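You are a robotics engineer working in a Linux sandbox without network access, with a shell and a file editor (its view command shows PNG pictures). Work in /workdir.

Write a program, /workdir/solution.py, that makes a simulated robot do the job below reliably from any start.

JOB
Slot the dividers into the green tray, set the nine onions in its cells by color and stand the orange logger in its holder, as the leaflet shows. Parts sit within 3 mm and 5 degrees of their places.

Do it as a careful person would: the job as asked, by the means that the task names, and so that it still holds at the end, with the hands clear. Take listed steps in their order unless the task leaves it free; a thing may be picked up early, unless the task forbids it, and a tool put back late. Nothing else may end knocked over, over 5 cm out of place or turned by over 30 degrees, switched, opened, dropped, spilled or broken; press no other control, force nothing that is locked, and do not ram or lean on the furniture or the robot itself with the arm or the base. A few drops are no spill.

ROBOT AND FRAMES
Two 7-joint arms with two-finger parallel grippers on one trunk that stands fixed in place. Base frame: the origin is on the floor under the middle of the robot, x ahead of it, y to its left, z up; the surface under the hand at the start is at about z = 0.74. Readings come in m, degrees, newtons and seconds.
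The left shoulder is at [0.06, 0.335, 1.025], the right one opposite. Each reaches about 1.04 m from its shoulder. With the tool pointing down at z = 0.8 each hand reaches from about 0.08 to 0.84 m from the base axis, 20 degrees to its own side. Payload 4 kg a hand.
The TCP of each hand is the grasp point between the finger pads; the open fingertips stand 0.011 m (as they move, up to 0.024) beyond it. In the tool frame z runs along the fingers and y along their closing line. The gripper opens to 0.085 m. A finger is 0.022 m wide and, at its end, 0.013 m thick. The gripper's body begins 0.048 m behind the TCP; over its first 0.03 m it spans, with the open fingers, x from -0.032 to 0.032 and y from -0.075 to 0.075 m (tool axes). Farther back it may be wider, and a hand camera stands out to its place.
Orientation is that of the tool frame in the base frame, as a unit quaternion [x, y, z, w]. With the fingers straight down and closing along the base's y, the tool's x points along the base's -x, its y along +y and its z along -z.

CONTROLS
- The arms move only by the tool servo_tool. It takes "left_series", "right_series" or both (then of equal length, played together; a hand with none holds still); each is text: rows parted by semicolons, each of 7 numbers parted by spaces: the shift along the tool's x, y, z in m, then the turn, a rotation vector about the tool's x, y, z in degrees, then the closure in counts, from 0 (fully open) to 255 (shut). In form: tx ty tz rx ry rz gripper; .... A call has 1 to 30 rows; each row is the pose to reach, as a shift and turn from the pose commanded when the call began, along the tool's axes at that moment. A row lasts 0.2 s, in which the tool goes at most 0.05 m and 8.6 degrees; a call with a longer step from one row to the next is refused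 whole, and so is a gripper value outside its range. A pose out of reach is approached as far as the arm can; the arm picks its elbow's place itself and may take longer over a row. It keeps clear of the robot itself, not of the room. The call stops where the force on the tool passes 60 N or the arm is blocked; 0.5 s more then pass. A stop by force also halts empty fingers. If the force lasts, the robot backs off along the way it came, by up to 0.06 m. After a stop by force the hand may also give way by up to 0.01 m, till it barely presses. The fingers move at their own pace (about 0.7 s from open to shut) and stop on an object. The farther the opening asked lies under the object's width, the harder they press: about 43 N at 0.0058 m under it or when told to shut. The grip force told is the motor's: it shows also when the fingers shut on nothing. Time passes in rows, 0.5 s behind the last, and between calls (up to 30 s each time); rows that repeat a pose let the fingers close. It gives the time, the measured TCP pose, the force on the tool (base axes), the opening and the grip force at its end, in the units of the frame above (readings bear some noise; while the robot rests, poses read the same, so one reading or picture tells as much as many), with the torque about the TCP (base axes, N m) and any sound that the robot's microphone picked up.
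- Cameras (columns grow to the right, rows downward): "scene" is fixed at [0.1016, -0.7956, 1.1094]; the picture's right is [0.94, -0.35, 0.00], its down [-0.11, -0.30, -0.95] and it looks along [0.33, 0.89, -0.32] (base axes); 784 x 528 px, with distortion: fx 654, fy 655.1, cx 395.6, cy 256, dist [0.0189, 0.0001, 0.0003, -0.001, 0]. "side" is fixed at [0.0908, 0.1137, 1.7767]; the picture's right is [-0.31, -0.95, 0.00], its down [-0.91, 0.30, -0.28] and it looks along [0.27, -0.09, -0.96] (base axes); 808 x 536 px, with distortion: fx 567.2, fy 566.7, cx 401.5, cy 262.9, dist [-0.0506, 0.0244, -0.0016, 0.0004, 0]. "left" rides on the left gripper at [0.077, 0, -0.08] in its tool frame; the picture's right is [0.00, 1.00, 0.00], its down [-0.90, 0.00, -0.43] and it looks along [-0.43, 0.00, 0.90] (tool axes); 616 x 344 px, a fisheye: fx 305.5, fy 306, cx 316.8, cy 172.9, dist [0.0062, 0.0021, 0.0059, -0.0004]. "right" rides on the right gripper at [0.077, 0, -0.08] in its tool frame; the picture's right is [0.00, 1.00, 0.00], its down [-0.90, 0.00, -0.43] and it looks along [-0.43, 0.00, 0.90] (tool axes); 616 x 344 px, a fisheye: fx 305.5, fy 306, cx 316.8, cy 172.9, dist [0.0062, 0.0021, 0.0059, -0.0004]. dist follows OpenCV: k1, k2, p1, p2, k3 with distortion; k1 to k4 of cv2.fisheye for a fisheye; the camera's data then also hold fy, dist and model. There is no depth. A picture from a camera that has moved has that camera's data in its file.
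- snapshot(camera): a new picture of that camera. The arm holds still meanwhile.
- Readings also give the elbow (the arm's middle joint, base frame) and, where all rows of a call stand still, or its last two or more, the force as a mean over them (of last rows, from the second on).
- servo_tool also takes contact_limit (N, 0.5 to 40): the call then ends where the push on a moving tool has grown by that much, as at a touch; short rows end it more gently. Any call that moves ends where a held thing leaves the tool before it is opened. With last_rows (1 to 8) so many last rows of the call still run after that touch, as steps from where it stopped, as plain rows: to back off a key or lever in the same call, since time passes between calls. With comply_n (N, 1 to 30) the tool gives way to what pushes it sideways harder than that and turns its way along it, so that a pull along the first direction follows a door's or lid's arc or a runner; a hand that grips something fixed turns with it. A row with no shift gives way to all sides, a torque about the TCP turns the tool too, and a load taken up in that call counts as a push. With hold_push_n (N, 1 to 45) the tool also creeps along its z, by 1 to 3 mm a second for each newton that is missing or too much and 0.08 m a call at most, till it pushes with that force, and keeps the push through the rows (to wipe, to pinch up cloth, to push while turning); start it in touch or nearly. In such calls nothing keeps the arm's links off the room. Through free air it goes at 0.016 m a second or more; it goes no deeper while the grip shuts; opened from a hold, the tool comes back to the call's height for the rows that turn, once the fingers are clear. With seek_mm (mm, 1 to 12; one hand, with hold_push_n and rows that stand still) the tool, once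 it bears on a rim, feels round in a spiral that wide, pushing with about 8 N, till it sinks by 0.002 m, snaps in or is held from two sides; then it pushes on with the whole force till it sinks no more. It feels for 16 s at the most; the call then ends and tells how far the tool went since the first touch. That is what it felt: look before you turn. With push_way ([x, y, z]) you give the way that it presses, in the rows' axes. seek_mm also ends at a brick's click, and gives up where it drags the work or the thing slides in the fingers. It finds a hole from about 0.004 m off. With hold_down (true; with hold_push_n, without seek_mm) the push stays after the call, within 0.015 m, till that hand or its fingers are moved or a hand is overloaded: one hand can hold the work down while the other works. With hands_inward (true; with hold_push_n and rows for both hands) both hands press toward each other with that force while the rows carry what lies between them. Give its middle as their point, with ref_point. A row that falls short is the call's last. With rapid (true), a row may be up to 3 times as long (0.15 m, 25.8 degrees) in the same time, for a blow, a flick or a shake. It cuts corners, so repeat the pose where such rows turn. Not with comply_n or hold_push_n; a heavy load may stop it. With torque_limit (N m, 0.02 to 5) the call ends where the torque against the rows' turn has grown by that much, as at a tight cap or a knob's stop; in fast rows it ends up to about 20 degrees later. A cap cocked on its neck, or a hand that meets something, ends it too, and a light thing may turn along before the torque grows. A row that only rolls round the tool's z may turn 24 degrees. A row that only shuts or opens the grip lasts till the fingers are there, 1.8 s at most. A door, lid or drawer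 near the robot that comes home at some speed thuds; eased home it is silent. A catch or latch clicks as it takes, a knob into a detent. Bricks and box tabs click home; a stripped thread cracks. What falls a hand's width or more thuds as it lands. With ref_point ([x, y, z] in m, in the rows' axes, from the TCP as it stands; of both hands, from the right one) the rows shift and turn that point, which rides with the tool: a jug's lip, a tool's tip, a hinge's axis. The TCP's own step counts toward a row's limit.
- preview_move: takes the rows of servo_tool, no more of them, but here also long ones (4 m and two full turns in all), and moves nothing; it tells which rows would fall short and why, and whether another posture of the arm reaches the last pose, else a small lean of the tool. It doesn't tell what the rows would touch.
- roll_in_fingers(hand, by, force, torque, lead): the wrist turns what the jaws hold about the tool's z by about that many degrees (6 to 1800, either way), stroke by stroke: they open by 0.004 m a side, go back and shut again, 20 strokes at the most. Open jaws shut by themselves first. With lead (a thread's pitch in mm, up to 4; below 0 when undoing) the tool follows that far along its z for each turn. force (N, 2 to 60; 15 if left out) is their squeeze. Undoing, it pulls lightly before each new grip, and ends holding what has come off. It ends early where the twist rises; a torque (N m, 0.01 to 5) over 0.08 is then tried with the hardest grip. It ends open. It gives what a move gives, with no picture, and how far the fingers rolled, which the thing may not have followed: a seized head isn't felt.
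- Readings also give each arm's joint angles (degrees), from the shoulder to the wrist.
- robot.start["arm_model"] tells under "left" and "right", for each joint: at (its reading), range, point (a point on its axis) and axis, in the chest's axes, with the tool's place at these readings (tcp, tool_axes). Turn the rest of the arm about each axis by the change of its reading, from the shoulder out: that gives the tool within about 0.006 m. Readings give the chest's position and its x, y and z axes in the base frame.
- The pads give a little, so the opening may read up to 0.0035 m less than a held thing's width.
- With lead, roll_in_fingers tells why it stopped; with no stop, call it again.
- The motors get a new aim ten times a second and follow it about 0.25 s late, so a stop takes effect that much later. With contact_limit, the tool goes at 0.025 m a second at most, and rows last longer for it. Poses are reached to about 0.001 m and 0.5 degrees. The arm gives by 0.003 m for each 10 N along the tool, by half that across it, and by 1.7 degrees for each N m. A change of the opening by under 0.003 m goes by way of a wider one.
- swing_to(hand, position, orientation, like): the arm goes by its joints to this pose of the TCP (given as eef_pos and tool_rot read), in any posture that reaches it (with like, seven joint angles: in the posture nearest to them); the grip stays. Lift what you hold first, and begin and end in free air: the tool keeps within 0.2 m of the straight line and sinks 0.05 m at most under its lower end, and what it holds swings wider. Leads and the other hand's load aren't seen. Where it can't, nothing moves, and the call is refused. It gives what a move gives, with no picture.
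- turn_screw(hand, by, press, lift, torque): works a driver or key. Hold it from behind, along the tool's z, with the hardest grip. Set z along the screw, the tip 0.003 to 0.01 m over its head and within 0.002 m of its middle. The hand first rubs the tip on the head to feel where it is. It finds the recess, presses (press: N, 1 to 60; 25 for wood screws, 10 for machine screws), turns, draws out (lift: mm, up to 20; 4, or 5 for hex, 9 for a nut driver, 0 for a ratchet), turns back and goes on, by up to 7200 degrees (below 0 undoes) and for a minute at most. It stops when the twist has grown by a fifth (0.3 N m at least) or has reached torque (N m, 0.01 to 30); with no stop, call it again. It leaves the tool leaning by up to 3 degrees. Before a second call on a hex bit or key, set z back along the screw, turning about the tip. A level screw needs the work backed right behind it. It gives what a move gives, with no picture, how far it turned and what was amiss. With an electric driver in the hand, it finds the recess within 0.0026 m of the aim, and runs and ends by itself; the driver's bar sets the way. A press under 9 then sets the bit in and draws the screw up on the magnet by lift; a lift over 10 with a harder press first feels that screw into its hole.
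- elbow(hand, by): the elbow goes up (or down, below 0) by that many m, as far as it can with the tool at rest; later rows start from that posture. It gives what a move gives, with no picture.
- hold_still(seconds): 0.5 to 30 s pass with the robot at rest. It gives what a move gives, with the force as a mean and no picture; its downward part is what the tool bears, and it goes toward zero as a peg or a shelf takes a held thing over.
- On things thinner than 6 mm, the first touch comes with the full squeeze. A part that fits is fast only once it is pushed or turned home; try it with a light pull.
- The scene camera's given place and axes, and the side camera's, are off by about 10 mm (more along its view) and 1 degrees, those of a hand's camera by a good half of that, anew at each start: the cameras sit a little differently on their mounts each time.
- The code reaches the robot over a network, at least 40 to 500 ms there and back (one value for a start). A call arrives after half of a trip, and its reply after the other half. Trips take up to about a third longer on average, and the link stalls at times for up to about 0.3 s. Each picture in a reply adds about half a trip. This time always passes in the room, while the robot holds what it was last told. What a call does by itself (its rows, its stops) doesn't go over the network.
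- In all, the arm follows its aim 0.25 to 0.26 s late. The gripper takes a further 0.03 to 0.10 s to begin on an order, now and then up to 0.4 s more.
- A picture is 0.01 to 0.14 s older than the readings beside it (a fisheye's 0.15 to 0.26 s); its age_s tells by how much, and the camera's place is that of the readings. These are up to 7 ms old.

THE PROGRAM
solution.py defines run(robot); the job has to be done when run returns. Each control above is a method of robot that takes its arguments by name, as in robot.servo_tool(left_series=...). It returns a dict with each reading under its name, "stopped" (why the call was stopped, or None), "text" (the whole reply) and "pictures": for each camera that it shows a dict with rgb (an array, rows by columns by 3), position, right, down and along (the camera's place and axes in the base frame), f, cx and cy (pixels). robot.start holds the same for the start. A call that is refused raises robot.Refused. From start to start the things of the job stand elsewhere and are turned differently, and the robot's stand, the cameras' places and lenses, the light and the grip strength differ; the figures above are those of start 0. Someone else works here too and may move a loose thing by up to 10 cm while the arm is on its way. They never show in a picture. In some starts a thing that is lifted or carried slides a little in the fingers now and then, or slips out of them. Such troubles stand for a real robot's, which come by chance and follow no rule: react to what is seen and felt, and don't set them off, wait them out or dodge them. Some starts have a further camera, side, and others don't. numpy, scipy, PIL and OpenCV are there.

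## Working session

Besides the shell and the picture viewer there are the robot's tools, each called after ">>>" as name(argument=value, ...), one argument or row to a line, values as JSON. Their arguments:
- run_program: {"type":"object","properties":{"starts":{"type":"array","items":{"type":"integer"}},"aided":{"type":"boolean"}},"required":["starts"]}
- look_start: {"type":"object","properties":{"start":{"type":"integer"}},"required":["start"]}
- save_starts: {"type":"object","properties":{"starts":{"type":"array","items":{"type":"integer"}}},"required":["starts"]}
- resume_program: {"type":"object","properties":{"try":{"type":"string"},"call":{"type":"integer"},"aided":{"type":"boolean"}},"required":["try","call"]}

Start 0 reads:
clock: 0.0
left_eef_pos: [0.5232, 0.1472, 1.035]
left_tool_rot: [0.0, 1.0, 0.0, 0.0]
left_wrist_force: [-0.3, 0.0, -0.5]
left_moment: [0.01, -0.01, -0.02]
left_finger_gap: 0.0851
left_gripper_force: 0.1
left_joint angles: [1.7, 30.5, -34.3, 72.8, 16.8, 81.6, 145.3]
left_elbow: [0.2736, 0.3275, 1.3894]
right_eef_pos: [0.4908, -0.2333, 1.0314]
right_tool_rot: [0.001, 1.0, 0.0, 0.001]
right_wrist_force: [-0.1, 0.3, -0.1]
right_moment: [0.01, -0.03, -0.01]
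right_finger_gap: 0.0853
right_gripper_force: 0.3
right_joint angles: [-26.0, 32.1, -64.3, 84.5, 29.0, 81.4, 140.9]
right_elbow: [0.2534, -0.4338, 1.383]
chest position: [-0.0001, 0.0002, 1.0248]
chest axes: [[1.0, -0.0004, 0.0], [0.0004, 1.0, 0.0], [0.0, 0.0, 1.0]]
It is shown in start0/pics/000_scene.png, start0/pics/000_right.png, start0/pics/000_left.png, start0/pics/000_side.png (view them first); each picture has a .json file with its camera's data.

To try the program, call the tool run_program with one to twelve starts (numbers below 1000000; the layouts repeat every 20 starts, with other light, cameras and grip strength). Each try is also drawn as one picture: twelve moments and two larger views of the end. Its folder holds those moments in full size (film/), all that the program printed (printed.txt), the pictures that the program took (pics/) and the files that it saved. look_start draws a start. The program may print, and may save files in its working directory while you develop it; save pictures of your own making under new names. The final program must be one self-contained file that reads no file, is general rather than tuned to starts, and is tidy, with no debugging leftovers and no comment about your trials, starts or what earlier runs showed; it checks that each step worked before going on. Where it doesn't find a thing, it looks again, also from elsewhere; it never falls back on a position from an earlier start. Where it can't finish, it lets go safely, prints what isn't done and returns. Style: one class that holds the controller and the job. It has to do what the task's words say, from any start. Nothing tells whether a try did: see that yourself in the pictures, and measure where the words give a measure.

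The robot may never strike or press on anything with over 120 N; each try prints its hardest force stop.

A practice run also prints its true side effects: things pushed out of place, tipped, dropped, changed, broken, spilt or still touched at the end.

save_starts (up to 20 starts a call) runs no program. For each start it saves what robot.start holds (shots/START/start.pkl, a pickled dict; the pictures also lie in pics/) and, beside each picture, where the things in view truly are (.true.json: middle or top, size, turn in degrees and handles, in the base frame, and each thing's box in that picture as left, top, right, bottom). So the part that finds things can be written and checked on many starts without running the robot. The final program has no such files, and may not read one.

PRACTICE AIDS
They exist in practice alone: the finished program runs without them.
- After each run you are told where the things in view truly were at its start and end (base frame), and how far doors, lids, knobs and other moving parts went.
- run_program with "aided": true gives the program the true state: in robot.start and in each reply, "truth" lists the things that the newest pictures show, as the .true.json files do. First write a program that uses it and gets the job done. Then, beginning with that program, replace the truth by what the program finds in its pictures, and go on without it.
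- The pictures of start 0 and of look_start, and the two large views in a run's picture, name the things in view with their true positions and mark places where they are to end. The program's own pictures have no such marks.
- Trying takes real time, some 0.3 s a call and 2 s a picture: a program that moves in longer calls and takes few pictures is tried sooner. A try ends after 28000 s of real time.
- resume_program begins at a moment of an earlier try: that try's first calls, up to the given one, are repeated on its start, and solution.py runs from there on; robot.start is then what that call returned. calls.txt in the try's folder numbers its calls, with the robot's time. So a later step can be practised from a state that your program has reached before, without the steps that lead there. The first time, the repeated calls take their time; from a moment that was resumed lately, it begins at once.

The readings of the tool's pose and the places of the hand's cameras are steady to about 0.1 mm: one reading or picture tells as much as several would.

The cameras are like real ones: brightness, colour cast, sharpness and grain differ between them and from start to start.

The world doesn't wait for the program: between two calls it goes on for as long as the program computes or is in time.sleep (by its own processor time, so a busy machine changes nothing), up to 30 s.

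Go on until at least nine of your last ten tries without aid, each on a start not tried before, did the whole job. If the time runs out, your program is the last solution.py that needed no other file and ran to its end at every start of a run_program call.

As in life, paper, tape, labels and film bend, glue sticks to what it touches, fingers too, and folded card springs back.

```bash
cd /workdir; ls -laR . | head -50; nproc; free -g; python3 -c "import cv2, scipy, numpy; print(cv2.__version__, scipy.__version__, numpy.__version__)"; python3 --version
```

```text
.:
total 16
drwxr-xr-x  4 agent agent 4096 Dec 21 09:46 .
drwxr-xr-x 22 root  root  4096 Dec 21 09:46 ..
drwxr-xr-x  2 agent agent 4096 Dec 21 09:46 pics
drwxr-xr-x  3 agent agent 4096 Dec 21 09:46 start0

./pics:
total 8
drwxr-xr-x 2 agent agent 4096 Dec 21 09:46 .
drwxr-xr-x 4 agent agent 4096 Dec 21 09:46 ..

./start0:
total 12
drwxr-xr-x 3 agent agent 4096 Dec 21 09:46 .
drwxr-xr-x 4 agent agent 4096 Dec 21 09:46 ..
drwxr-xr-x 2 agent agent 4096 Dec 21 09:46 pics

./start0/pics:
total 1692
drwxr-xr-x 2 agent agent   4096 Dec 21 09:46 .
drwxr-xr-x 3 agent agent   4096 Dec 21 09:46 ..
-rw-r--r-- 1 agent agent    272 Jan  1  1970 000_left.json
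-rw-r--r-- 1 agent agent 291894 Jan  1  1970 000_left.png
-rw-r--r-- 1 agent agent    270 Jan  1  1970 000_right.json
-rw-r--r-- 1 agent agent 294097 Jan  1  1970 000_right.png
-rw-r--r-- 1 agent agent    276 Jan  1  1970 000_scene.json
-rw-r--r-- 1 agent agent 527725 Jan  1  1970 000_scene.png
-rw-r--r-- 1 agent agent    278 Jan  1  1970 000_side.json
-rw-r--r-- 1 agent agent 586093 Jan  1  1970 000_side.png
2
               total        used        free      shared  buff/cache   available
Mem:               3           0           3           0           0           3
Swap:              0           0           0
4.12.0 1.16.1 2.3.5
Python 3.13.15
```

View /workdir/start0/pics/000_scene.png

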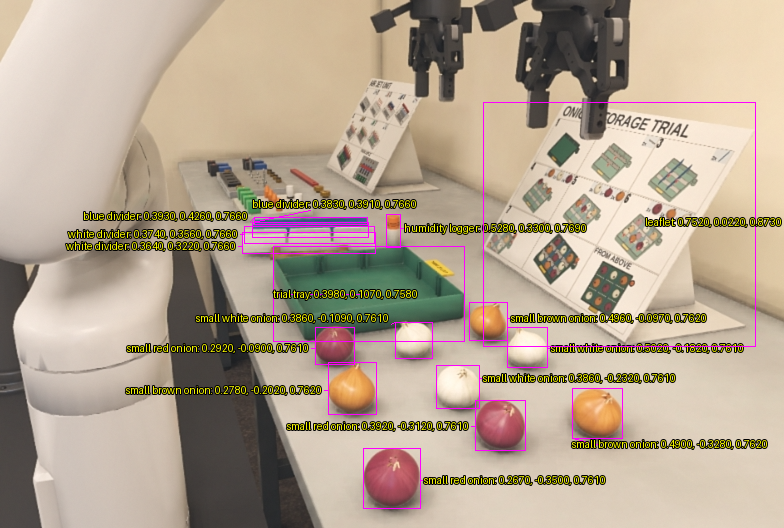

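View /workdir/start0/pics/000_side.png

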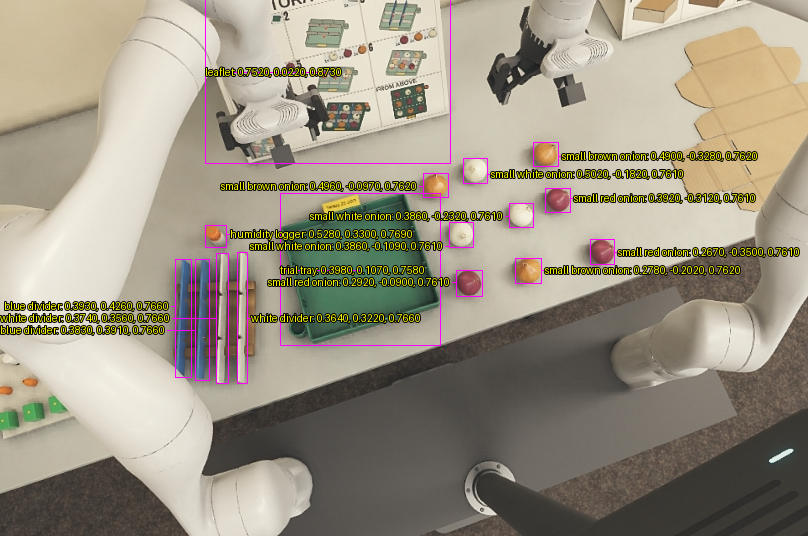

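View /workdir/start0/pics/000_left.png

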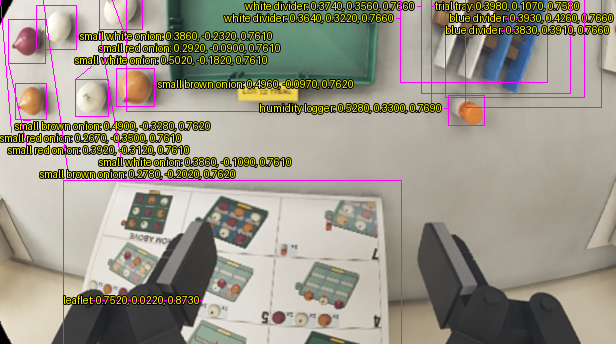

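View /workdir/start0/pics/000_right.png

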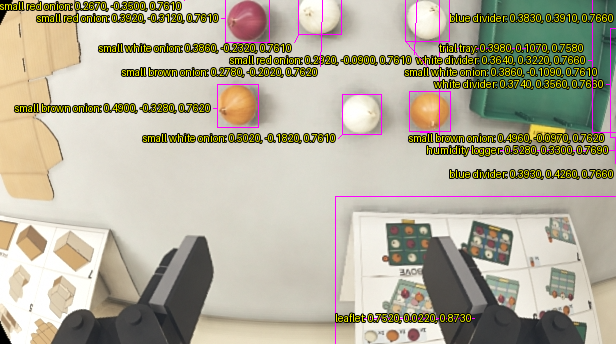

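>>> save_starts(
  starts=[0,1,2,3,4,5,6,7,8,9,10,11,12,13,14,15,16,17,18,19],
)

```text
shots/0: start.pkl, pics/000_scene.true.json, pics/000_right.true.json, pics/000_left.true.json, pics/000_side.true.json
shots/1: start.pkl, pics/000_scene.true.json, pics/000_right.true.json, pics/000_left.true.json, pics/000_side.true.json
shots/2: start.pkl, pics/000_scene.true.json, pics/000_right.true.json, pics/000_left.true.json, pics/000_side.true.json
shots/3: start.pkl, pics/000_scene.true.json, pics/000_right.true.json, pics/000_left.true.json, pics/000_side.true.json
shots/4: start.pkl, pics/000_scene.true.json, pics/000_right.true.json, pics/000_left.true.json, pics/000_side.true.json
shots/5: start.pkl, pics/000_scene.true.json, pics/000_right.true.json, pics/000_left.true.json, pics/000_side.true.json
shots/6: start.pkl, pics/000_scene.true.json, pics/000_right.true.json, pics/000_left.true.json, pics/000_side.true.json
shots/7: start.pkl, pics/000_scene.true.json, pics/000_right.true.json, pics/000_left.true.json, pics/000_side.true.json
shots/8: start.pkl, pics/000_scene.true.json, pics/000_right.true.json, pics/000_left.true.json, pics/000_side.true.json
shots/9: start.pkl, pics/000_scene.true.json, pics/000_right.true.json, pics/000_left.true.json, pics/000_side.true.json
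shots/10: start.pkl, pics/000_scene.true.json, pics/000_right.true.json, pics/000_left.true.json, pics/000_side.true.json
shots/11: start.pkl, pics/000_scene.true.json, pics/000_right.true.json, pics/000_left.true.json, pics/000_side.true.json
shots/12: start.pkl, pics/000_scene.true.json, pics/000_right.true.json, pics/000_left.true.json, pics/000_side.true.json
shots/13: start.pkl, pics/000_scene.true.json, pics/000_right.true.json, pics/000_left.true.json, pics/000_side.true.json
shots/14: start.pkl, pics/000_scene.true.json, pics/000_right.true.json, pics/000_left.true.json, pics/000_side.true.json
shots/15: start.pkl, pics/000_scene.true.json, pics/000_right.true.json, pics/000_left.true.json, pics/000_side.true.json
shots/16: start.pkl, pics/000_scene.true.json, pics/000_right.true.json, pics/000_left.true.json, pics/000_side.true.json
shots/17: start.pkl, pics/000_scene.true.json, pics/000_right.true.json, pics/000_left.true.json, pics/000_side.true.json
shots/18: start.pkl, pics/000_scene.true.json, pics/000_right.true.json, pics/000_left.true.json, pics/000_side.true.json
shots/19: start.pkl, pics/000_scene.true.json, pics/000_right.true.json, pics/000_left.true.json, pics/000_side.true.json
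```

```bash
cd /workdir; cat start0/pics/*.json; ls -R shots | head -40
```

```text
{"position": [0.4452, 0.1476, 1.1154], "right": [0.0015, 1.0, 0.0001], "down": [0.9026, -0.0014, 0.4305], "along": [0.4305, -0.0005, -0.9026], "f": 305.5, "cx": 316.8, "cy": 172.9, "fy": 306.0, "dist": [0.0062, 0.0021, 0.0059, -0.0004], "model": "fisheye", "age_s": 0.219}{"position": [0.4135, -0.233, 1.1109], "right": [0.0029, 1.0, -0.0], "down": [0.9021, -0.0026, 0.4314], "along": [0.4314, -0.0013, -0.9021], "f": 305.5, "cx": 316.8, "cy": 172.9, "fy": 306.0, "dist": [0.0062, 0.0021, 0.0059, -0.0004], "model": "fisheye", "age_s": 0.205}{"position": [0.1016, -0.7956, 1.1094], "right": [0.9384, -0.3456, 0.0], "down": [-0.1103, -0.2994, -0.9477], "along": [0.3276, 0.8893, -0.3191], "f": 654.0, "cx": 395.6, "cy": 256.0, "fy": 655.1, "dist": [0.0189, 0.0001, 0.0003, -0.001, 0], "model": "radial", "age_s": 0.093}{"position": [0.0908, 0.1137, 1.7767], "right": [-0.3145, -0.9493, 0.0], "down": [-0.9099, 0.3015, -0.2848], "along": [0.2704, -0.0896, -0.9586], "f": 567.2, "cx": 401.5, "cy": 262.9, "fy": 566.7, "dist": [-0.0506, 0.0244, -0.0016, 0.0004, 0], "model": "radial", "age_s": 0.099}shots:
0
1
10
11
12
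13
14
15
16
17
18
19
2
3
4
5
6
7
8
9

shots/0:
pics
start.pkl

shots/0/pics:
000_left.json
000_left.png
000_left.true.json
000_right.json
000_right.png
000_right.true.json
000_scene.json
000_scene.png
000_scene.true.json
000_side.json
000_side.png
000_side.true.json
```

```bash
cd /workdir; cat shots/0/pics/000_side.true.json | python3 -m json.tool --compact; python3 -c "
import pickle
d=pickle.load(open('shots/0/start.pkl','rb'))
for k,v in d.items():
    if k=='pictures':
        for c,p in v.items(): print(c,{a:(b if a!='rgb' else b.shape) for a,b in p.items()})
    else: print(k,':',v)
"
```

```text
{"time_s":0.0,"things":[{"name":"trial tray","centre":[0.398,0.107,0.758],"size":[0.275,0.248,0.037],"yaw":88.0,"tilt":0,"foot_top_z":[0.74,0.777],"box":[280,193,440,345]},{"name":"white divider","centre":[0.374,0.356,0.766],"size":[0.235,0.004,0.032],"yaw":-16.0,"tilt":0,"foot_top_z":[0.75,0.782],"box":[216,253,228,383]},{"name":"blue divider","centre":[0.393,0.426,0.766],"size":[0.217,0.004,0.032],"yaw":-16.0,"tilt":0,"foot_top_z":[0.75,0.782],"box":[175,259,191,377]},{"name":"white divider","centre":[0.364,0.322,0.766],"size":[0.235,0.004,0.032],"yaw":-16.0,"tilt":0,"foot_top_z":[0.75,0.782],"box":[237,252,247,383]},{"name":"blue divider","centre":[0.383,0.391,0.766],"size":[0.217,0.004,0.032],"yaw":-16.0,"tilt":0,"foot_top_z":[0.75,0.782],"box":[195,259,209,380]},{"name":"humidity logger","centre":[0.528,0.33,0.769],"size":[0.024,0.024,0.058],"yaw":43.0,"tilt":0,"foot_top_z":[0.74,0.798],"box":[205,225,226,247]},{"name":"small white onion","centre":[0.386,-0.232,0.761],"size":[0.046,0.046,0.041],"yaw":-94.0,"tilt":0,"foot_top_z":[0.74,0.781],"box":[509,203,533,227]},{"name":"small brown onion","centre":[0.49,-0.328,0.762],"size":[0.048,0.049,0.043],"yaw":-83.0,"tilt":0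,"foot_top_z":[0.74,0.783],"box":[533,142,558,166]},{"name":"small red onion","centre":[0.292,-0.09,0.761],"size":[0.047,0.048,0.042],"yaw":-109.0,"tilt":0,"foot_top_z":[0.74,0.782],"box":[456,270,482,296]},{"name":"small brown onion","centre":[0.496,-0.097,0.762],"size":[0.048,0.049,0.043],"yaw":-11.0,"tilt":0,"foot_top_z":[0.74,0.783],"box":[423,173,448,197]},{"name":"small red onion","centre":[0.267,-0.35,0.761],"size":[0.047,0.048,0.042],"yaw":-101.0,"tilt":0,"foot_top_z":[0.74,0.782],"box":[590,239,614,264]},{"name":"small white onion","centre":[0.502,-0.182,0.761],"size":[0.046,0.046,0.041],"yaw":119.0,"tilt":0,"foot_top_z":[0.74,0.781],"box":[463,158,487,183]},{"name":"small red onion","centre":[0.392,-0.312,0.761],"size":[0.047,0.048,0.042],"yaw":-81.0,"tilt":0,"foot_top_z":[0.74,0.782],"box":[545,188,570,212]},{"name":"small white onion","centre":[0.386,-0.109,0.761],"size":[0.046,0.046,0.041],"yaw":173.0,"tilt":0,"foot_top_z":[0.74,0.781],"box":[449,222,473,247]},{"name":"small brown onion","centre":[0.278,-0.202,0.762],"size":[0.048,0.049,0.043],"yaw":48.0,"tilt":0,"foot_top_z":[0.74,0.783],"box":[515,258,541,283]},{"name":"leaflet","centre":[0.752,0.022,0.873],"size":[0.42,0.193,0.265],"yaw":-93.0,"tilt":0,"foot_top_z":[0.74,1.005],"box":[205,-18,450,163]}]}
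stopped : None
text : clock: 0.0
left_eef_pos: [0.5232, 0.1472, 1.035]
left_tool_rot: [0.0, 1.0, 0.0, 0.0]
left_wrist_force: [-0.3, 0.0, -0.5]
left_moment: [0.01, -0.01, -0.02]
left_finger_gap: 0.0851
left_gripper_force: 0.1
left_joint angles: [1.7, 30.5, -34.3, 72.8, 16.8, 81.6, 145.3]
left_elbow: [0.2736, 0.3275, 1.3894]
right_eef_pos: [0.4908, -0.2333, 1.0314]
right_tool_rot: [0.001, 1.0, 0.0, 0.001]
right_wrist_force: [-0.1, 0.3, -0.1]
right_moment: [0.01, -0.03, -0.01]
right_finger_gap: 0.0853
right_gripper_force: 0.3
right_joint angles: [-26.0, 32.1, -64.3, 84.5, 29.0, 81.4, 140.9]
right_elbow: [0.2534, -0.4338, 1.383]
chest position: [-0.0001, 0.0002, 1.0248]
chest axes: [[1.0, -0.0004, 0.0], [0.0004, 1.0, 0.0], [0.0, 0.0, 1.0]]
clock : 0.0
left_eef_pos : [0.5232, 0.1472, 1.035]
left_tool_rot : [0.0, 1.0, 0.0, 0.0]
left_wrist_force : [-0.3, 0.0, -0.5]
left_moment : [0.01, -0.01, -0.02]
left_finger_gap : 0.0851
left_gripper_force : 0.1
left_joint angles : [1.7, 30.5, -34.3, 72.8, 16.8, 81.6, 145.3]
left_elbow : [0.2736, 0.3275, 1.3894]
right_eef_pos : [0.4908, -0.2333, 1.0314]
right_tool_rot : [0.001, 1.0, 0.0, 0.001]
right_wrist_force : [-0.1, 0.3, -0.1]
right_moment : [0.01, -0.03, -0.01]
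right_finger_gap : 0.0853
right_gripper_force : 0.3
right_joint angles : [-26.0, 32.1, -64.3, 84.5, 29.0, 81.4, 140.9]
right_elbow : [0.2534, -0.4338, 1.383]
chest position : [-0.0001, 0.0002, 1.0248]
chest axes : [[1.0, -0.0004, 0.0], [0.0004, 1.0, 0.0], [0.0, 0.0, 1.0]]
scene {'position': array([ 0.1016, -0.7956,  1.1094]), 'right': array([ 0.9384, -0.3456,  0.    ]), 'down': array([-0.1103, -0.2994, -0.9477]), 'along': array([ 0.3276,  0.8893, -0.3191]), 'f': 654.0, 'cx': 395.6, 'cy': 256.0, 'fy': 655.1, 'dist': array([ 0.0189,  0.0001,  0.0003, -0.001 ,  0.    ]), 'model': 'radial', 'age_s': 0.093, 'rgb': (528, 784, 3)}
right {'position': array([ 0.4135, -0.233 ,  1.1109]), 'right': array([ 0.0029,  1.    , -0.    ]), 'down': array([ 0.9021, -0.0026,  0.4314]), 'along': array([ 0.4314, -0.0013, -0.9021]), 'f': 305.5, 'cx': 316.8, 'cy': 172.9, 'fy': 306.0, 'dist': array([ 0.0062,  0.0021,  0.0059, -0.0004]), 'model': 'fisheye', 'age_s': 0.205, 'rgb': (344, 616, 3)}
left {'position': array([0.4452, 0.1476, 1.1154]), 'right': array([1.5e-03, 1.0e+00, 1.0e-04]), 'down': array([ 0.9026, -0.0014,  0.4305]), 'along': array([ 4.305e-01, -5.000e-04, -9.026e-01]), 'f': 305.5, 'cx': 316.8, 'cy': 172.9, 'fy': 306.0, 'dist': array([ 0.0062,  0.0021,  0.0059, -0.0004]), 'model': 'fisheye', 'age_s': 0.219, 'rgb': (344, 616, 3)}
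side {'position': array([0.0908, 0.1137, 1.7767]), 'right': array([-0.3145, -0.9493,  0.    ]), 'down': array([-0.9099,  0.3015, -0.2848]), 'along': array([ 0.2704, -0.0896, -0.9586]), 'f': 567.2, 'cx': 401.5, 'cy': 262.9, 'fy': 566.7, 'dist': array([-0.0506,  0.0244, -0.0016,  0.0004,  0.    ]), 'model': 'radial', 'age_s': 0.099, 'rgb': (536, 808, 3)}
arm_model : {'left': {'at': [1.72, 30.54, -34.31, 72.83, 16.83, 81.55, 145.31], 'range': [[-175.0, 175.0], [-126.0, 126.0], [-175.0, 175.0], [2.0, 145.0], [-175.0, 175.0], [-117.0, 117.0], [-175.0, 175.0]], 'point': [[0.06, 0.33, -0.1284], [0.0602, 0.3354, 0.0], [0.1672, 0.3385, 0.1812], [0.2708, 0.3302, 0.3642], [0.437, 0.2076, 0.3355], [0.5231, 0.1478, 0.3199], [0.523, 0.1476, 0.1525]], 'axis': [[0.0, 0.0, -1.0], [0.03, 0.9996, 0.0], [0.5079, -0.0152, 0.8613], [0.51, 0.8111, -0.2864], [0.8132, -0.5632, -0.1468], [0.5693, 0.8221, 0.0], [0.0001, -0.0001, -1.0]], 'slides': [False, False, False, False, False, False, False], 'tcp': [0.523, 0.1476, 0.0104], 'tool_axes': [[-1.0, 0.0002, -0.0001], [0.0002, 1.0, -0.0001], [0.0001, -0.0001, -1.0]]}, 'right': {'at': [-26.03, 32.1, -64.3, 84.52, 29.0, 81.4, 140.86], 'range': [[-175.0, 175.0], [-126.0, 126.0], [-175.0, 175.0], [2.0, 145.0], [-175.0, 175.0], [-117.0, 117.0], [-175.0, 175.0]], 'point': [[0.06, -0.33, -0.1284], [0.0576, -0.3348, 0.0], [0.1553, -0.3896, 0.1782], [0.2526, -0.4341, 0.3595], [0.4095, -0.2996, 0.3316], [0.4907, -0.2334, 0.3159], [0.4908, -0.2332, 0.1484]], 'axis': [[0.0, 0.0, 1.0], [0.4389, 0.8985, 0.0], [-0.4775, 0.2332, -0.8471], [-0.4956, 0.7246, 0.4789], [-0.7678, -0.6232, 0.1485], [-0.6303, 0.7763, -0.0007], [-0.0013, -0.0002, 1.0]], 'slides': [False, False, False, False, False, False, False], 'tcp': [0.491, -0.2332, 0.0064], 'tool_axes': [[-1.0, 0.0012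, -0.0013], [0.0012, 1.0, 0.0002], [0.0013, 0.0002, -1.0]]}}
```

View /workdir/shots/0/pics/000_scene.png

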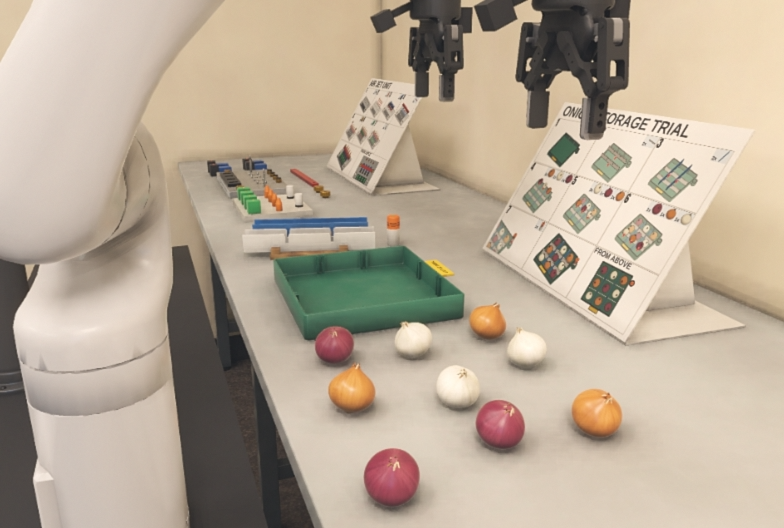

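View /workdir/shots/0/pics/000_side.png

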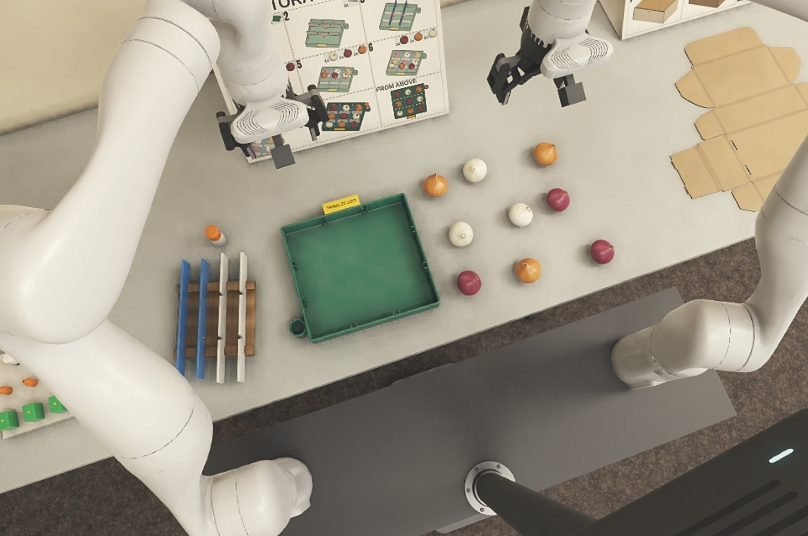

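```bash
cd /workdir; mkdir -p dev view; cat > dev/mont.py <<'E'
import cv2, numpy as np, sys
def montage(ims, cols, path):
    h=max(i.shape[0] for i in ims); w=max(i.shape[1] for i in ims)
    rows=(len(ims)+cols-1)//cols
    M=np.zeros((rows*h,cols*w,3),np.uint8)
    for k,i in enumerate(ims):
        if i.ndim==2: i=cv2.cvtColor(i,cv2.COLOR_GRAY2BGR)
        r,c=divmod(k,cols); M[r*h:r*h+i.shape[0],c*w:c*w+i.shape[1]]=i
    cv2.imwrite(path,M)
E
cd dev; python3 -c "
from mont import *
import json
for cam in ['side','scene']:
  for part in range(2):
    ims=[]
    for s in range(part*10,part*10+10):
        i=cv2.imread(f'../shots/{s}/pics/000_{cam}.png'); i=cv2.resize(i,None,fx=.6,fy=.6,interpolation=cv2.INTER_AREA)
        cv2.putText(i,str(s),(5,25),0,1,(0,0,255),2); ims.append(i)
    montage(ims,3,f'../view/{cam}{part}.png')
import pickle
for s in range(20):
    T={}
    allt=[]
    for cam in ['side','scene','left','right']:
        for t in json.load(open(f'../shots/{s}/pics/000_{cam}.true.json'))['things']:
            k=(t['name'],tuple(t['centre']))
            if k not in T: T[k]=t
    d=pickle.load(open(f'../shots/{s}/start.pkl','rb'))
    print('---',s,d['left_eef_pos'],d['right_eef_pos'],d['chest position'],d['pictures']['scene']['position'],d['pictures']['side']['position'])
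    for (n,c),t in sorted(T.items()):
        if 'onion' not in n: print('  ',n,c,t['size'],t['yaw'],t['tilt'],t['foot_top_z'])
    o=np.array([c for (n,c) in T if 'onion' in n]); print('   onions',len(o),o.min(0),o.max(0), set((n[6:-6],tuple(t['size'])) for (n,c),t in T.items() if 'onion' in n))
"
```

```text
--- 0 [0.5232, 0.1472, 1.035] [0.4908, -0.2333, 1.0314] [-0.0001, 0.0002, 1.0248] [ 0.1016 -0.7956  1.1094] [0.0908 0.1137 1.7767]
   blue divider (0.383, 0.391, 0.766) [0.217, 0.004, 0.032] -16.0 0 [0.75, 0.782]
   blue divider (0.393, 0.426, 0.766) [0.217, 0.004, 0.032] -16.0 0 [0.75, 0.782]
   humidity logger (0.528, 0.33, 0.769) [0.024, 0.024, 0.058] 43.0 0 [0.74, 0.798]
   leaflet (0.752, 0.022, 0.873) [0.42, 0.193, 0.265] -93.0 0 [0.74, 1.005]
   trial tray (0.398, 0.107, 0.758) [0.275, 0.248, 0.037] 88.0 0 [0.74, 0.777]
   white divider (0.364, 0.322, 0.766) [0.235, 0.004, 0.032] -16.0 0 [0.75, 0.782]
   white divider (0.374, 0.356, 0.766) [0.235, 0.004, 0.032] -16.0 0 [0.75, 0.782]
   onions 9 [ 0.267 -0.35   0.761] [ 0.502 -0.09   0.762] {('white', (0.046, 0.046, 0.041)), ('brown', (0.048, 0.049, 0.043)), ('red', (0.047, 0.048, 0.042))}
--- 1 [0.4454, 0.1141, 1.0553] [0.4922, -0.2309, 0.9919] [-0.0, 0.0001, 1.0247] [0.5136 0.9045 1.1682] [-0.1066 -0.0123  2.0737]
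   blue divider (0.377, 0.427, 0.766) [0.217, 0.004, 0.032] 18.0 0 [0.75, 0.782]
   blue divider (0.388, 0.393, 0.766) [0.217, 0.004, 0.032] 18.0 0 [0.75, 0.782]
   humidity logger (0.611, 0.401, 0.769) [0.024, 0.024, 0.058] 59.0 0 [0.74, 0.798]
   leaflet (0.693, 0.08, 0.873) [0.42, 0.193, 0.265] -87.0 0 [0.74, 1.005]
   trial tray (0.382, 0.074, 0.758) [0.275, 0.248, 0.037] -90.0 0 [0.74, 0.777]
   white divider (0.399, 0.358, 0.766) [0.235, 0.004, 0.032] 18.0 0 [0.75, 0.782]
   white divider (0.41, 0.324, 0.766) [0.235, 0.004, 0.032] 18.0 0 [0.75, 0.782]
   onions 9 [ 0.272 -0.325  0.761] [ 0.587 -0.113  0.762] {('white', (0.046, 0.046, 0.041)), ('brown', (0.048, 0.049, 0.043)), ('red', (0.047, 0.048, 0.042))}
--- 2 [0.4541, 0.0729, 1.0585] [0.4663, -0.2788, 1.0593] [-0.0001, -0.0001, 1.0249] [0.0351 0.7955 1.0654] [0.7081 0.0302 1.8196]
   blue divider (0.401, 0.388, 0.766) [0.217, 0.004, 0.032] 36.0 0 [0.75, 0.782]
   blue divider (0.422, 0.358, 0.766) [0.217, 0.004, 0.032] 36.0 0 [0.75, 0.782]
   humidity logger (0.622, 0.28, 0.769) [0.024, 0.024, 0.058] 180.0 0 [0.74, 0.798]
   trial tray (0.49, 0.008, 0.758) [0.275, 0.248, 0.037] 2.0 0 [0.74, 0.777]
   white divider (0.442, 0.329, 0.766) [0.235, 0.004, 0.032] 36.0 0 [0.75, 0.782]
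   white divider (0.463, 0.3, 0.766) [0.235, 0.004, 0.032] 36.0 0 [0.75, 0.782]
   wooden comb stand (0.432, 0.344, 0.75) [0.144, 0.14, 0.02] -54.0 0 [0.74, 0.76]
   onions 9 [ 0.292 -0.427  0.761] [ 0.702 -0.169  0.762] {('white', (0.046, 0.046, 0.041)), ('brown', (0.048, 0.049, 0.043)), ('red', (0.047, 0.048, 0.042))}
--- 3 [0.4869, 0.2414, 0.9997] [0.4302, -0.1623, 1.0836] [-0.0002, -0.0, 1.0248] [-0.1072  1.1567  1.3792] [0.0861 0.0422 1.7788]
   blue divider (0.371, 0.43, 0.766) [0.217, 0.004, 0.032] -29.0 0 [0.75, 0.782]
   blue divider (0.389, 0.461, 0.766) [0.217, 0.004, 0.032] -29.0 0 [0.75, 0.782]
   humidity logger (0.525, 0.221, 0.769) [0.024, 0.024, 0.058] -90.0 0 [0.74, 0.798]
   leaflet (0.718, 0.141, 0.873) [0.42, 0.193, 0.265] -83.0 0 [0.74, 1.005]
   trial tray (0.354, 0.13, 0.758) [0.275, 0.248, 0.037] -94.0 0 [0.74, 0.777]
   white divider (0.337, 0.366, 0.766) [0.235, 0.004, 0.032] -29.0 0 [0.75, 0.782]
   white divider (0.354, 0.398, 0.766) [0.235, 0.004, 0.032] -29.0 0 [0.75, 0.782]
   onions 9 [ 0.276 -0.293  0.761] [0.565 0.013 0.762] {('white', (0.046, 0.046, 0.041)), ('brown', (0.048, 0.049, 0.043)), ('red', (0.047, 0.048, 0.042))}
--- 4 [0.4364, 0.1447, 1.0522] [0.5175, -0.1655, 0.9904] [-0.0, 0.0003, 1.0249] [ 0.2362 -0.7097  1.1927] [0.2571 0.1857 2.121 ]
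   blue divider (0.349, 0.427, 0.766) [0.217, 0.004, 0.032] 24.0 0 [0.75, 0.782]
   blue divider (0.364, 0.394, 0.766) [0.217, 0.004, 0.032] 24.0 0 [0.75, 0.782]
   humidity logger (0.583, 0.346, 0.769) [0.024, 0.024, 0.058] 30.0 0 [0.74, 0.798]
   leaflet (0.729, 0.044, 0.873) [0.42, 0.193, 0.265] -92.0 0 [0.74, 1.005]
   trial tray (0.37, 0.119, 0.758) [0.275, 0.248, 0.037] 174.0 0 [0.74, 0.777]
   white divider (0.379, 0.361, 0.766) [0.235, 0.004, 0.032] 24.0 0 [0.75, 0.782]
   white divider (0.394, 0.328, 0.766) [0.235, 0.004, 0.032] 24.0 0 [0.75, 0.782]
   onions 9 [ 0.253 -0.269  0.761] [ 0.548 -0.074  0.762] {('white', (0.046, 0.046, 0.041)), ('brown', (0.048, 0.049, 0.043)), ('red', (0.047, 0.048, 0.042))}
--- 5 [0.4537, 0.3, 1.0397] [0.4362, -0.1461, 1.0466] [-0.0001, 0.0, 1.0248] [0.0534 1.2016 1.4226] [0.0511 0.0886 1.7847]
   blue divider (0.356, 0.46, 0.766) [0.217, 0.004, 0.032] -15.0 0 [0.75, 0.782]
   blue divider (0.366, 0.495, 0.766) [0.217, 0.004, 0.032] -15.0 0 [0.75, 0.782]
   humidity logger (0.517, 0.303, 0.769) [0.024, 0.024, 0.058] -17.0 0 [0.74, 0.798]
   trial tray (0.355, 0.16, 0.758) [0.275, 0.248, 0.037] -87.0 0 [0.74, 0.777]
   white divider (0.337, 0.39, 0.766) [0.235, 0.004, 0.032] -15.0 0 [0.75, 0.782]
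   white divider (0.347, 0.425, 0.766) [0.235, 0.004, 0.032] -15.0 0 [0.75, 0.782]
   wooden comb stand (0.352, 0.443, 0.75) [0.144, 0.14, 0.02] -105.0 0 [0.74, 0.76]
   onions 9 [ 0.269 -0.338  0.761] [ 0.548 -0.041  0.762] {('white', (0.046, 0.046, 0.041)), ('brown', (0.048, 0.049, 0.043)), ('red', (0.047, 0.048, 0.042))}
--- 6 [0.4569, 0.2939, 1.0398] [0.5339, -0.1035, 0.996] [0.0001, -0.0001, 1.0249] [3.0000e-04 9.1390e-01 1.0576e+00] [ 0.0715 -0.0602  2.1297]
   blue divider (0.41, 0.511, 0.766) [0.217, 0.004, 0.032] 8.0 0 [0.75, 0.782]
   blue divider (0.415, 0.475, 0.766) [0.217, 0.004, 0.032] 8.0 0 [0.75, 0.782]
   humidity logger (0.553, 0.277, 0.769) [0.024, 0.024, 0.058] -110.0 0 [0.74, 0.798]
   trial tray (0.365, 0.18, 0.758) [0.275, 0.248, 0.037] -87.0 0 [0.74, 0.777]
   white divider (0.42, 0.439, 0.766) [0.235, 0.004, 0.032] 8.0 0 [0.75, 0.782]
   white divider (0.425, 0.404, 0.766) [0.235, 0.004, 0.032] 8.0 0 [0.75, 0.782]
   wooden comb stand (0.418, 0.457, 0.75) [0.144, 0.14, 0.02] -82.0 0 [0.74, 0.76]
   onions 9 [ 0.259 -0.276  0.761] [0.575 0.078 0.762] {('white', (0.046, 0.046, 0.041)), ('brown', (0.048, 0.049, 0.043)), ('red', (0.047, 0.048, 0.042))}
--- 7 [0.4241, 0.1775, 1.0872] [0.5051, -0.2005, 1.0442] [0.0, -0.0002, 1.0249] [ 0.2395 -0.8556  1.102 ] [ 0.1671 -0.0409  2.153 ]
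   blue divider (0.489, 0.438, 0.766) [0.217, 0.004, 0.032] 5.0 0 [0.75, 0.782]
   blue divider (0.492, 0.402, 0.766) [0.217, 0.004, 0.032] 5.0 0 [0.75, 0.782]
   humidity logger (0.777, 0.331, 0.769) [0.024, 0.024, 0.058] -133.0 0 [0.74, 0.798]
   trial tray (0.538, 0.11, 0.758) [0.275, 0.248, 0.037] -87.0 0 [0.74, 0.777]
   white divider (0.495, 0.366, 0.766) [0.235, 0.004, 0.032] 5.0 0 [0.75, 0.782]
   white divider (0.499, 0.33, 0.766) [0.235, 0.004, 0.032] 5.0 0 [0.75, 0.782]
   wooden comb stand (0.494, 0.384, 0.75) [0.144, 0.14, 0.02] -85.0 0 [0.74, 0.76]
   onions 9 [ 0.356 -0.402  0.761] [ 0.666 -0.09   0.762] {('white', (0.046, 0.046, 0.041)), ('brown', (0.048, 0.049, 0.043)), ('red', (0.047, 0.048, 0.042))}
--- 8 [0.4462, 0.1116, 1.0532] [0.4913, -0.233, 1.0536] [0.0001, 0.0001, 1.0249] [ 0.1215 -0.8398  1.1559] [ 0.0632 -0.1615  1.7749]
   blue divider (0.364, 0.385, 0.766) [0.217, 0.004, 0.032] -20.0 0 [0.75, 0.782]
   blue divider (0.377, 0.419, 0.766) [0.217, 0.004, 0.032] -20.0 0 [0.75, 0.782]
   humidity logger (0.507, 0.289, 0.769) [0.024, 0.024, 0.058] 58.0 0 [0.74, 0.798]
   leaflet (0.735, -0.032, 0.873) [0.42, 0.193, 0.265] -96.0 0 [0.74, 1.005]
   trial tray (0.431, 0.117, 0.758) [0.275, 0.248, 0.037] -90.0 0 [0.74, 0.777]
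   white divider (0.339, 0.318, 0.766) [0.235, 0.004, 0.032] -20.0 0 [0.75, 0.782]
   white divider (0.352, 0.352, 0.766) [0.235, 0.004, 0.032] -20.0 0 [0.75, 0.782]
   onions 9 [ 0.275 -0.406  0.761] [ 0.549 -0.105  0.762] {('white', (0.046, 0.046, 0.041)), ('brown', (0.048, 0.049, 0.043)), ('red', (0.047, 0.048, 0.042))}
--- 9 [0.5271, 0.1322, 1.0238] [0.4186, -0.1906, 1.0779] [0.0001, 0.0001, 1.0246] [0.2848 0.8668 1.1996] [0.2501 0.0226 1.8232]
   blue divider (0.401, 0.414, 0.766) [0.217, 0.004, 0.032] 17.0 0 [0.75, 0.782]
   blue divider (0.411, 0.379, 0.766) [0.217, 0.004, 0.032] 17.0 0 [0.75, 0.782]
   humidity logger (0.589, 0.304, 0.769) [0.024, 0.024, 0.058] 146.0 0 [0.74, 0.798]
   leaflet (0.764, 0.116, 0.873) [0.42, 0.193, 0.265] -91.0 0 [0.74, 1.005]
   trial tray (0.404, 0.114, 0.758) [0.275, 0.248, 0.037] -171.0 0 [0.74, 0.777]
   white divider (0.422, 0.345, 0.766) [0.235, 0.004, 0.032] 17.0 0 [0.75, 0.782]
   white divider (0.432, 0.31, 0.766) [0.235, 0.004, 0.032] 17.0 0 [0.75, 0.782]
   onions 9 [ 0.266 -0.397  0.761] [ 0.639 -0.108  0.762] {('white', (0.046, 0.046, 0.041)), ('brown', (0.048, 0.049, 0.043)), ('red', (0.047, 0.048, 0.042))}
--- 10 [0.4857, 0.2435, 1.0442] [0.4366, -0.1443, 1.0777] [-0.0001, 0.0001, 1.0249] [ 0.1935 -0.7884  1.0617] [0.7146 0.2936 1.8107]
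   blue divider (0.462, 0.47, 0.766) [0.217, 0.004, 0.032] 31.0 0 [0.75, 0.782]
   blue divider (0.481, 0.439, 0.766) [0.217, 0.004, 0.032] 31.0 0 [0.75, 0.782]
   humidity logger (0.701, 0.46, 0.769) [0.024, 0.024, 0.058] 48.0 0 [0.74, 0.798]
   trial tray (0.538, 0.129, 0.758) [0.275, 0.248, 0.037] -91.0 0 [0.74, 0.777]
   white divider (0.5, 0.409, 0.766) [0.235, 0.004, 0.032] 31.0 0 [0.75, 0.782]
   white divider (0.519, 0.378, 0.766) [0.235, 0.004, 0.032] 31.0 0 [0.75, 0.782]
   wooden comb stand (0.491, 0.424, 0.75) [0.144, 0.14, 0.02] -59.0 0 [0.74, 0.76]
   onions 9 [ 0.358 -0.329  0.761] [ 0.633 -0.066  0.762] {('white', (0.046, 0.046, 0.041)), ('brown', (0.048, 0.049, 0.043)), ('red', (0.047, 0.048, 0.042))}
--- 11 [0.4957, 0.2225, 0.9955] [0.5019, -0.2087, 1.0498] [0.0, 0.0002, 1.0249] [0.2329 0.934  1.096 ] [ 0.2665 -0.0113  1.8283]
   blue divider (0.437, 0.428, 0.766) [0.217, 0.004, 0.032] -20.0 0 [0.75, 0.782]
   blue divider (0.45, 0.462, 0.766) [0.217, 0.004, 0.032] -20.0 0 [0.75, 0.782]
   humidity logger (0.693, 0.285, 0.769) [0.024, 0.024, 0.058] 164.0 0 [0.74, 0.798]
   trial tray (0.416, 0.137, 0.758) [0.275, 0.248, 0.037] -94.0 0 [0.74, 0.777]
   white divider (0.412, 0.36, 0.766) [0.235, 0.004, 0.032] -20.0 0 [0.75, 0.782]
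   white divider (0.425, 0.394, 0.766) [0.235, 0.004, 0.032] -20.0 0 [0.75, 0.782]
   wooden comb stand (0.431, 0.411, 0.75) [0.144, 0.14, 0.02] -110.0 0 [0.74, 0.76]
   onions 9 [ 0.335 -0.365  0.761] [ 0.554 -0.059  0.762] {('white', (0.046, 0.046, 0.041)), ('brown', (0.048, 0.049, 0.043)), ('red', (0.047, 0.048, 0.042))}
--- 12 [0.5143, 0.1755, 0.9791] [0.4869, -0.311, 1.0272] [-0.0, -0.0001, 1.0248] [0.2944 0.8308 1.0784] [ 0.0039 -0.2106  2.1048]
   blue divider (0.464, 0.364, 0.766) [0.217, 0.004, 0.032] 7.0 0 [0.75, 0.782]
   blue divider (0.469, 0.329, 0.766) [0.217, 0.004, 0.032] 7.0 0 [0.75, 0.782]
   humidity logger (0.651, 0.166, 0.769) [0.024, 0.024, 0.058] 119.0 0 [0.74, 0.798]
   trial tray (0.45, 0.041, 0.758) [0.275, 0.248, 0.037] -88.0 0 [0.74, 0.777]
   white divider (0.473, 0.293, 0.766) [0.235, 0.004, 0.032] 7.0 0 [0.75, 0.782]
   white divider (0.477, 0.257, 0.766) [0.235, 0.004, 0.032] 7.0 0 [0.75, 0.782]
   wooden comb stand (0.471, 0.311, 0.75) [0.144, 0.14, 0.02] -83.0 0 [0.74, 0.76]
   onions 9 [ 0.31  -0.469  0.761] [ 0.609 -0.148  0.762] {('white', (0.046, 0.046, 0.041)), ('brown', (0.048, 0.049, 0.043)), ('red', (0.047, 0.048, 0.042))}
--- 13 [0.5045, 0.2027, 0.9906] [0.5083, -0.192, 0.9961] [-0.0001, 0.0001, 1.0248] [0.102  0.8465 1.0631] [ 0.1712 -0.0661  1.7578]
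   blue divider (0.526, 0.427, 0.766) [0.217, 0.004, 0.032] 3.0 0 [0.75, 0.782]
   blue divider (0.528, 0.391, 0.766) [0.217, 0.004, 0.032] 3.0 0 [0.75, 0.782]
   humidity logger (0.77, 0.325, 0.769) [0.024, 0.024, 0.058] -180.0 0 [0.74, 0.798]
   trial tray (0.461, 0.096, 0.758) [0.275, 0.248, 0.037] -94.0 0 [0.74, 0.777]
   white divider (0.53, 0.356, 0.766) [0.235, 0.004, 0.032] 3.0 0 [0.75, 0.782]
   white divider (0.532, 0.32, 0.766) [0.235, 0.004, 0.032] 3.0 0 [0.75, 0.782]
   wooden comb stand (0.529, 0.374, 0.75) [0.144, 0.14, 0.02] -87.0 0 [0.74, 0.76]
   onions 9 [ 0.31  -0.311  0.761] [ 0.558 -0.099  0.762] {('white', (0.046, 0.046, 0.041)), ('brown', (0.048, 0.049, 0.043)), ('red', (0.047, 0.048, 0.042))}
--- 14 [0.4261, 0.1732, 1.0829] [0.4876, -0.2391, 0.9958] [0.0002, -0.0001, 1.0247] [ 0.1602 -0.868   1.0961] [ 0.1006 -0.1586  1.7991]
   blue divider (0.433, 0.403, 0.766) [0.217, 0.004, 0.032] -21.0 0 [0.75, 0.782]
   blue divider (0.446, 0.436, 0.766) [0.217, 0.004, 0.032] -21.0 0 [0.75, 0.782]
   humidity logger (0.627, 0.257, 0.769) [0.024, 0.024, 0.058] 131.0 0 [0.74, 0.798]
   leaflet (0.67, -0.02, 0.873) [0.42, 0.193, 0.265] -90.0 0 [0.74, 1.005]
   trial tray (0.41, 0.088, 0.758) [0.275, 0.248, 0.037] 79.0 0 [0.74, 0.777]
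   white divider (0.407, 0.336, 0.766) [0.235, 0.004, 0.032] -21.0 0 [0.75, 0.782]
   white divider (0.42, 0.369, 0.766) [0.235, 0.004, 0.032] -21.0 0 [0.75, 0.782]
   onions 9 [ 0.32  -0.399  0.761] [ 0.525 -0.117  0.762] {('white', (0.046, 0.046, 0.041)), ('brown', (0.048, 0.049, 0.043)), ('red', (0.047, 0.048, 0.042))}
--- 15 [0.4894, 0.2364, 1.0051] [0.4954, -0.2235, 1.0396] [0.0001, -0.0, 1.0248] [0.3083 0.974  1.0789] [0.3663 0.3113 1.8422]
   blue divider (0.456, 0.426, 0.766) [0.217, 0.004, 0.032] -3.0 0 [0.75, 0.782]
   blue divider (0.458, 0.461, 0.766) [0.217, 0.004, 0.032] -3.0 0 [0.75, 0.782]
   humidity logger (0.677, 0.467, 0.769) [0.024, 0.024, 0.058] -82.0 0 [0.74, 0.798]
   trial tray (0.442, 0.135, 0.758) [0.275, 0.248, 0.037] 171.0 0 [0.74, 0.777]
   white divider (0.452, 0.354, 0.766) [0.235, 0.004, 0.032] -3.0 0 [0.75, 0.782]
   white divider (0.454, 0.39, 0.766) [0.235, 0.004, 0.032] -3.0 0 [0.75, 0.782]
   wooden comb stand (0.455, 0.408, 0.75) [0.144, 0.14, 0.02] -93.0 0 [0.74, 0.76]
   onions 9 [ 0.295 -0.373  0.761] [ 0.61  -0.048  0.762] {('white', (0.046, 0.046, 0.041)), ('brown', (0.048, 0.049, 0.043)), ('red', (0.047, 0.048, 0.042))}
--- 16 [0.4843, 0.2467, 0.9898] [0.4971, -0.2183, 0.991] [0.0, -0.0002, 1.0249] [0.0589 0.8198 1.0609] [ 0.2316 -0.1861  1.7384]
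   blue divider (0.46, 0.39, 0.766) [0.217, 0.004, 0.032] -13.0 0 [0.75, 0.782]
   blue divider (0.468, 0.425, 0.766) [0.217, 0.004, 0.032] -13.0 0 [0.75, 0.782]
   humidity logger (0.598, 0.311, 0.769) [0.024, 0.024, 0.058] -174.0 0 [0.74, 0.798]
   trial tray (0.504, 0.124, 0.758) [0.275, 0.248, 0.037] -1.0 0 [0.74, 0.777]
   white divider (0.444, 0.32, 0.766) [0.235, 0.004, 0.032] -13.0 0 [0.75, 0.782]
   white divider (0.452, 0.355, 0.766) [0.235, 0.004, 0.032] -13.0 0 [0.75, 0.782]
   wooden comb stand (0.456, 0.373, 0.75) [0.144, 0.14, 0.02] -103.0 0 [0.74, 0.76]
   onions 9 [ 0.336 -0.319  0.761] [ 0.565 -0.051  0.762] {('white', (0.046, 0.046, 0.041)), ('brown', (0.048, 0.049, 0.043)), ('red', (0.047, 0.048, 0.042))}
--- 17 [0.5292, 0.1234, 0.9826] [0.4922, -0.2311, 1.0122] [0.0001, -0.0, 1.0249] [0.0371 0.7202 1.2245] [0.0983 0.0377 1.7391]
   blue divider (0.476, 0.376, 0.766) [0.217, 0.004, 0.032] 6.0 0 [0.75, 0.782]
   blue divider (0.48, 0.34, 0.766) [0.217, 0.004, 0.032] 6.0 0 [0.75, 0.782]
   humidity logger (0.627, 0.196, 0.769) [0.024, 0.024, 0.058] -143.0 0 [0.74, 0.798]
   leaflet (0.765, 0.09, 0.873) [0.42, 0.193, 0.265] -91.0 0 [0.74, 1.005]
   trial tray (0.45, 0.075, 0.758) [0.275, 0.248, 0.037] -91.0 0 [0.74, 0.777]
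   white divider (0.484, 0.305, 0.766) [0.235, 0.004, 0.032] 6.0 0 [0.75, 0.782]
   white divider (0.488, 0.269, 0.766) [0.235, 0.004, 0.032] 6.0 0 [0.75, 0.782]
   onions 9 [ 0.367 -0.374  0.761] [ 0.642 -0.112  0.762] {('white', (0.046, 0.046, 0.041)), ('brown', (0.048, 0.049, 0.043)), ('red', (0.047, 0.048, 0.042))}
--- 18 [0.5299, 0.1204, 0.9916] [0.4428, -0.3149, 1.0567] [-0.0001, -0.0002, 1.0249] [ 0.1103 -0.8408  1.157 ] [ 0.0576 -0.082   1.7598]
   blue divider (0.354, 0.349, 0.766) [0.217, 0.004, 0.032] 19.0 0 [0.75, 0.782]
   blue divider (0.365, 0.315, 0.766) [0.217, 0.004, 0.032] 19.0 0 [0.75, 0.782]
   humidity logger (0.543, 0.287, 0.769) [0.024, 0.024, 0.058] -103.0 0 [0.74, 0.798]
   leaflet (0.708, 0.17, 0.873) [0.42, 0.193, 0.265] -85.0 0 [0.74, 1.005]
   trial tray (0.418, 0.05, 0.758) [0.275, 0.248, 0.037] 172.0 0 [0.74, 0.777]
   white divider (0.377, 0.281, 0.766) [0.235, 0.004, 0.032] 19.0 0 [0.75, 0.782]
   white divider (0.388, 0.247, 0.766) [0.235, 0.004, 0.032] 19.0 0 [0.75, 0.782]
   onions 9 [ 0.259 -0.397  0.761] [ 0.594 -0.156  0.762] {('white', (0.046, 0.046, 0.041)), ('brown', (0.048, 0.049, 0.043)), ('red', (0.047, 0.048, 0.042))}
--- 19 [0.4495, 0.0962, 1.0325] [0.4931, -0.3869, 0.9886] [0.0001, 0.0, 1.0247] [0.2958 0.7658 1.0853] [0.6208 0.0953 1.7996]
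   blue divider (0.476, 0.263, 0.766) [0.217, 0.004, 0.032] -6.0 0 [0.75, 0.782]
   blue divider (0.479, 0.299, 0.766) [0.217, 0.004, 0.032] -6.0 0 [0.75, 0.782]
   humidity logger (0.638, 0.265, 0.769) [0.024, 0.024, 0.058] 74.0 0 [0.74, 0.798]
   trial tray (0.521, 0.002, 0.758) [0.275, 0.248, 0.037] -94.0 0 [0.74, 0.777]
   white divider (0.468, 0.192, 0.766) [0.235, 0.004, 0.032] -6.0 0 [0.75, 0.782]
   white divider (0.472, 0.227, 0.766) [0.235, 0.004, 0.032] -6.0 0 [0.75, 0.782]
   wooden comb stand (0.474, 0.245, 0.75) [0.144, 0.14, 0.02] -96.0 0 [0.74, 0.76]
   onions 9 [ 0.38  -0.502  0.761] [ 0.65  -0.21   0.762] {('white', (0.046, 0.046, 0.041)), ('brown', (0.048, 0.049, 0.043)), ('red', (0.047, 0.048, 0.042))}
```

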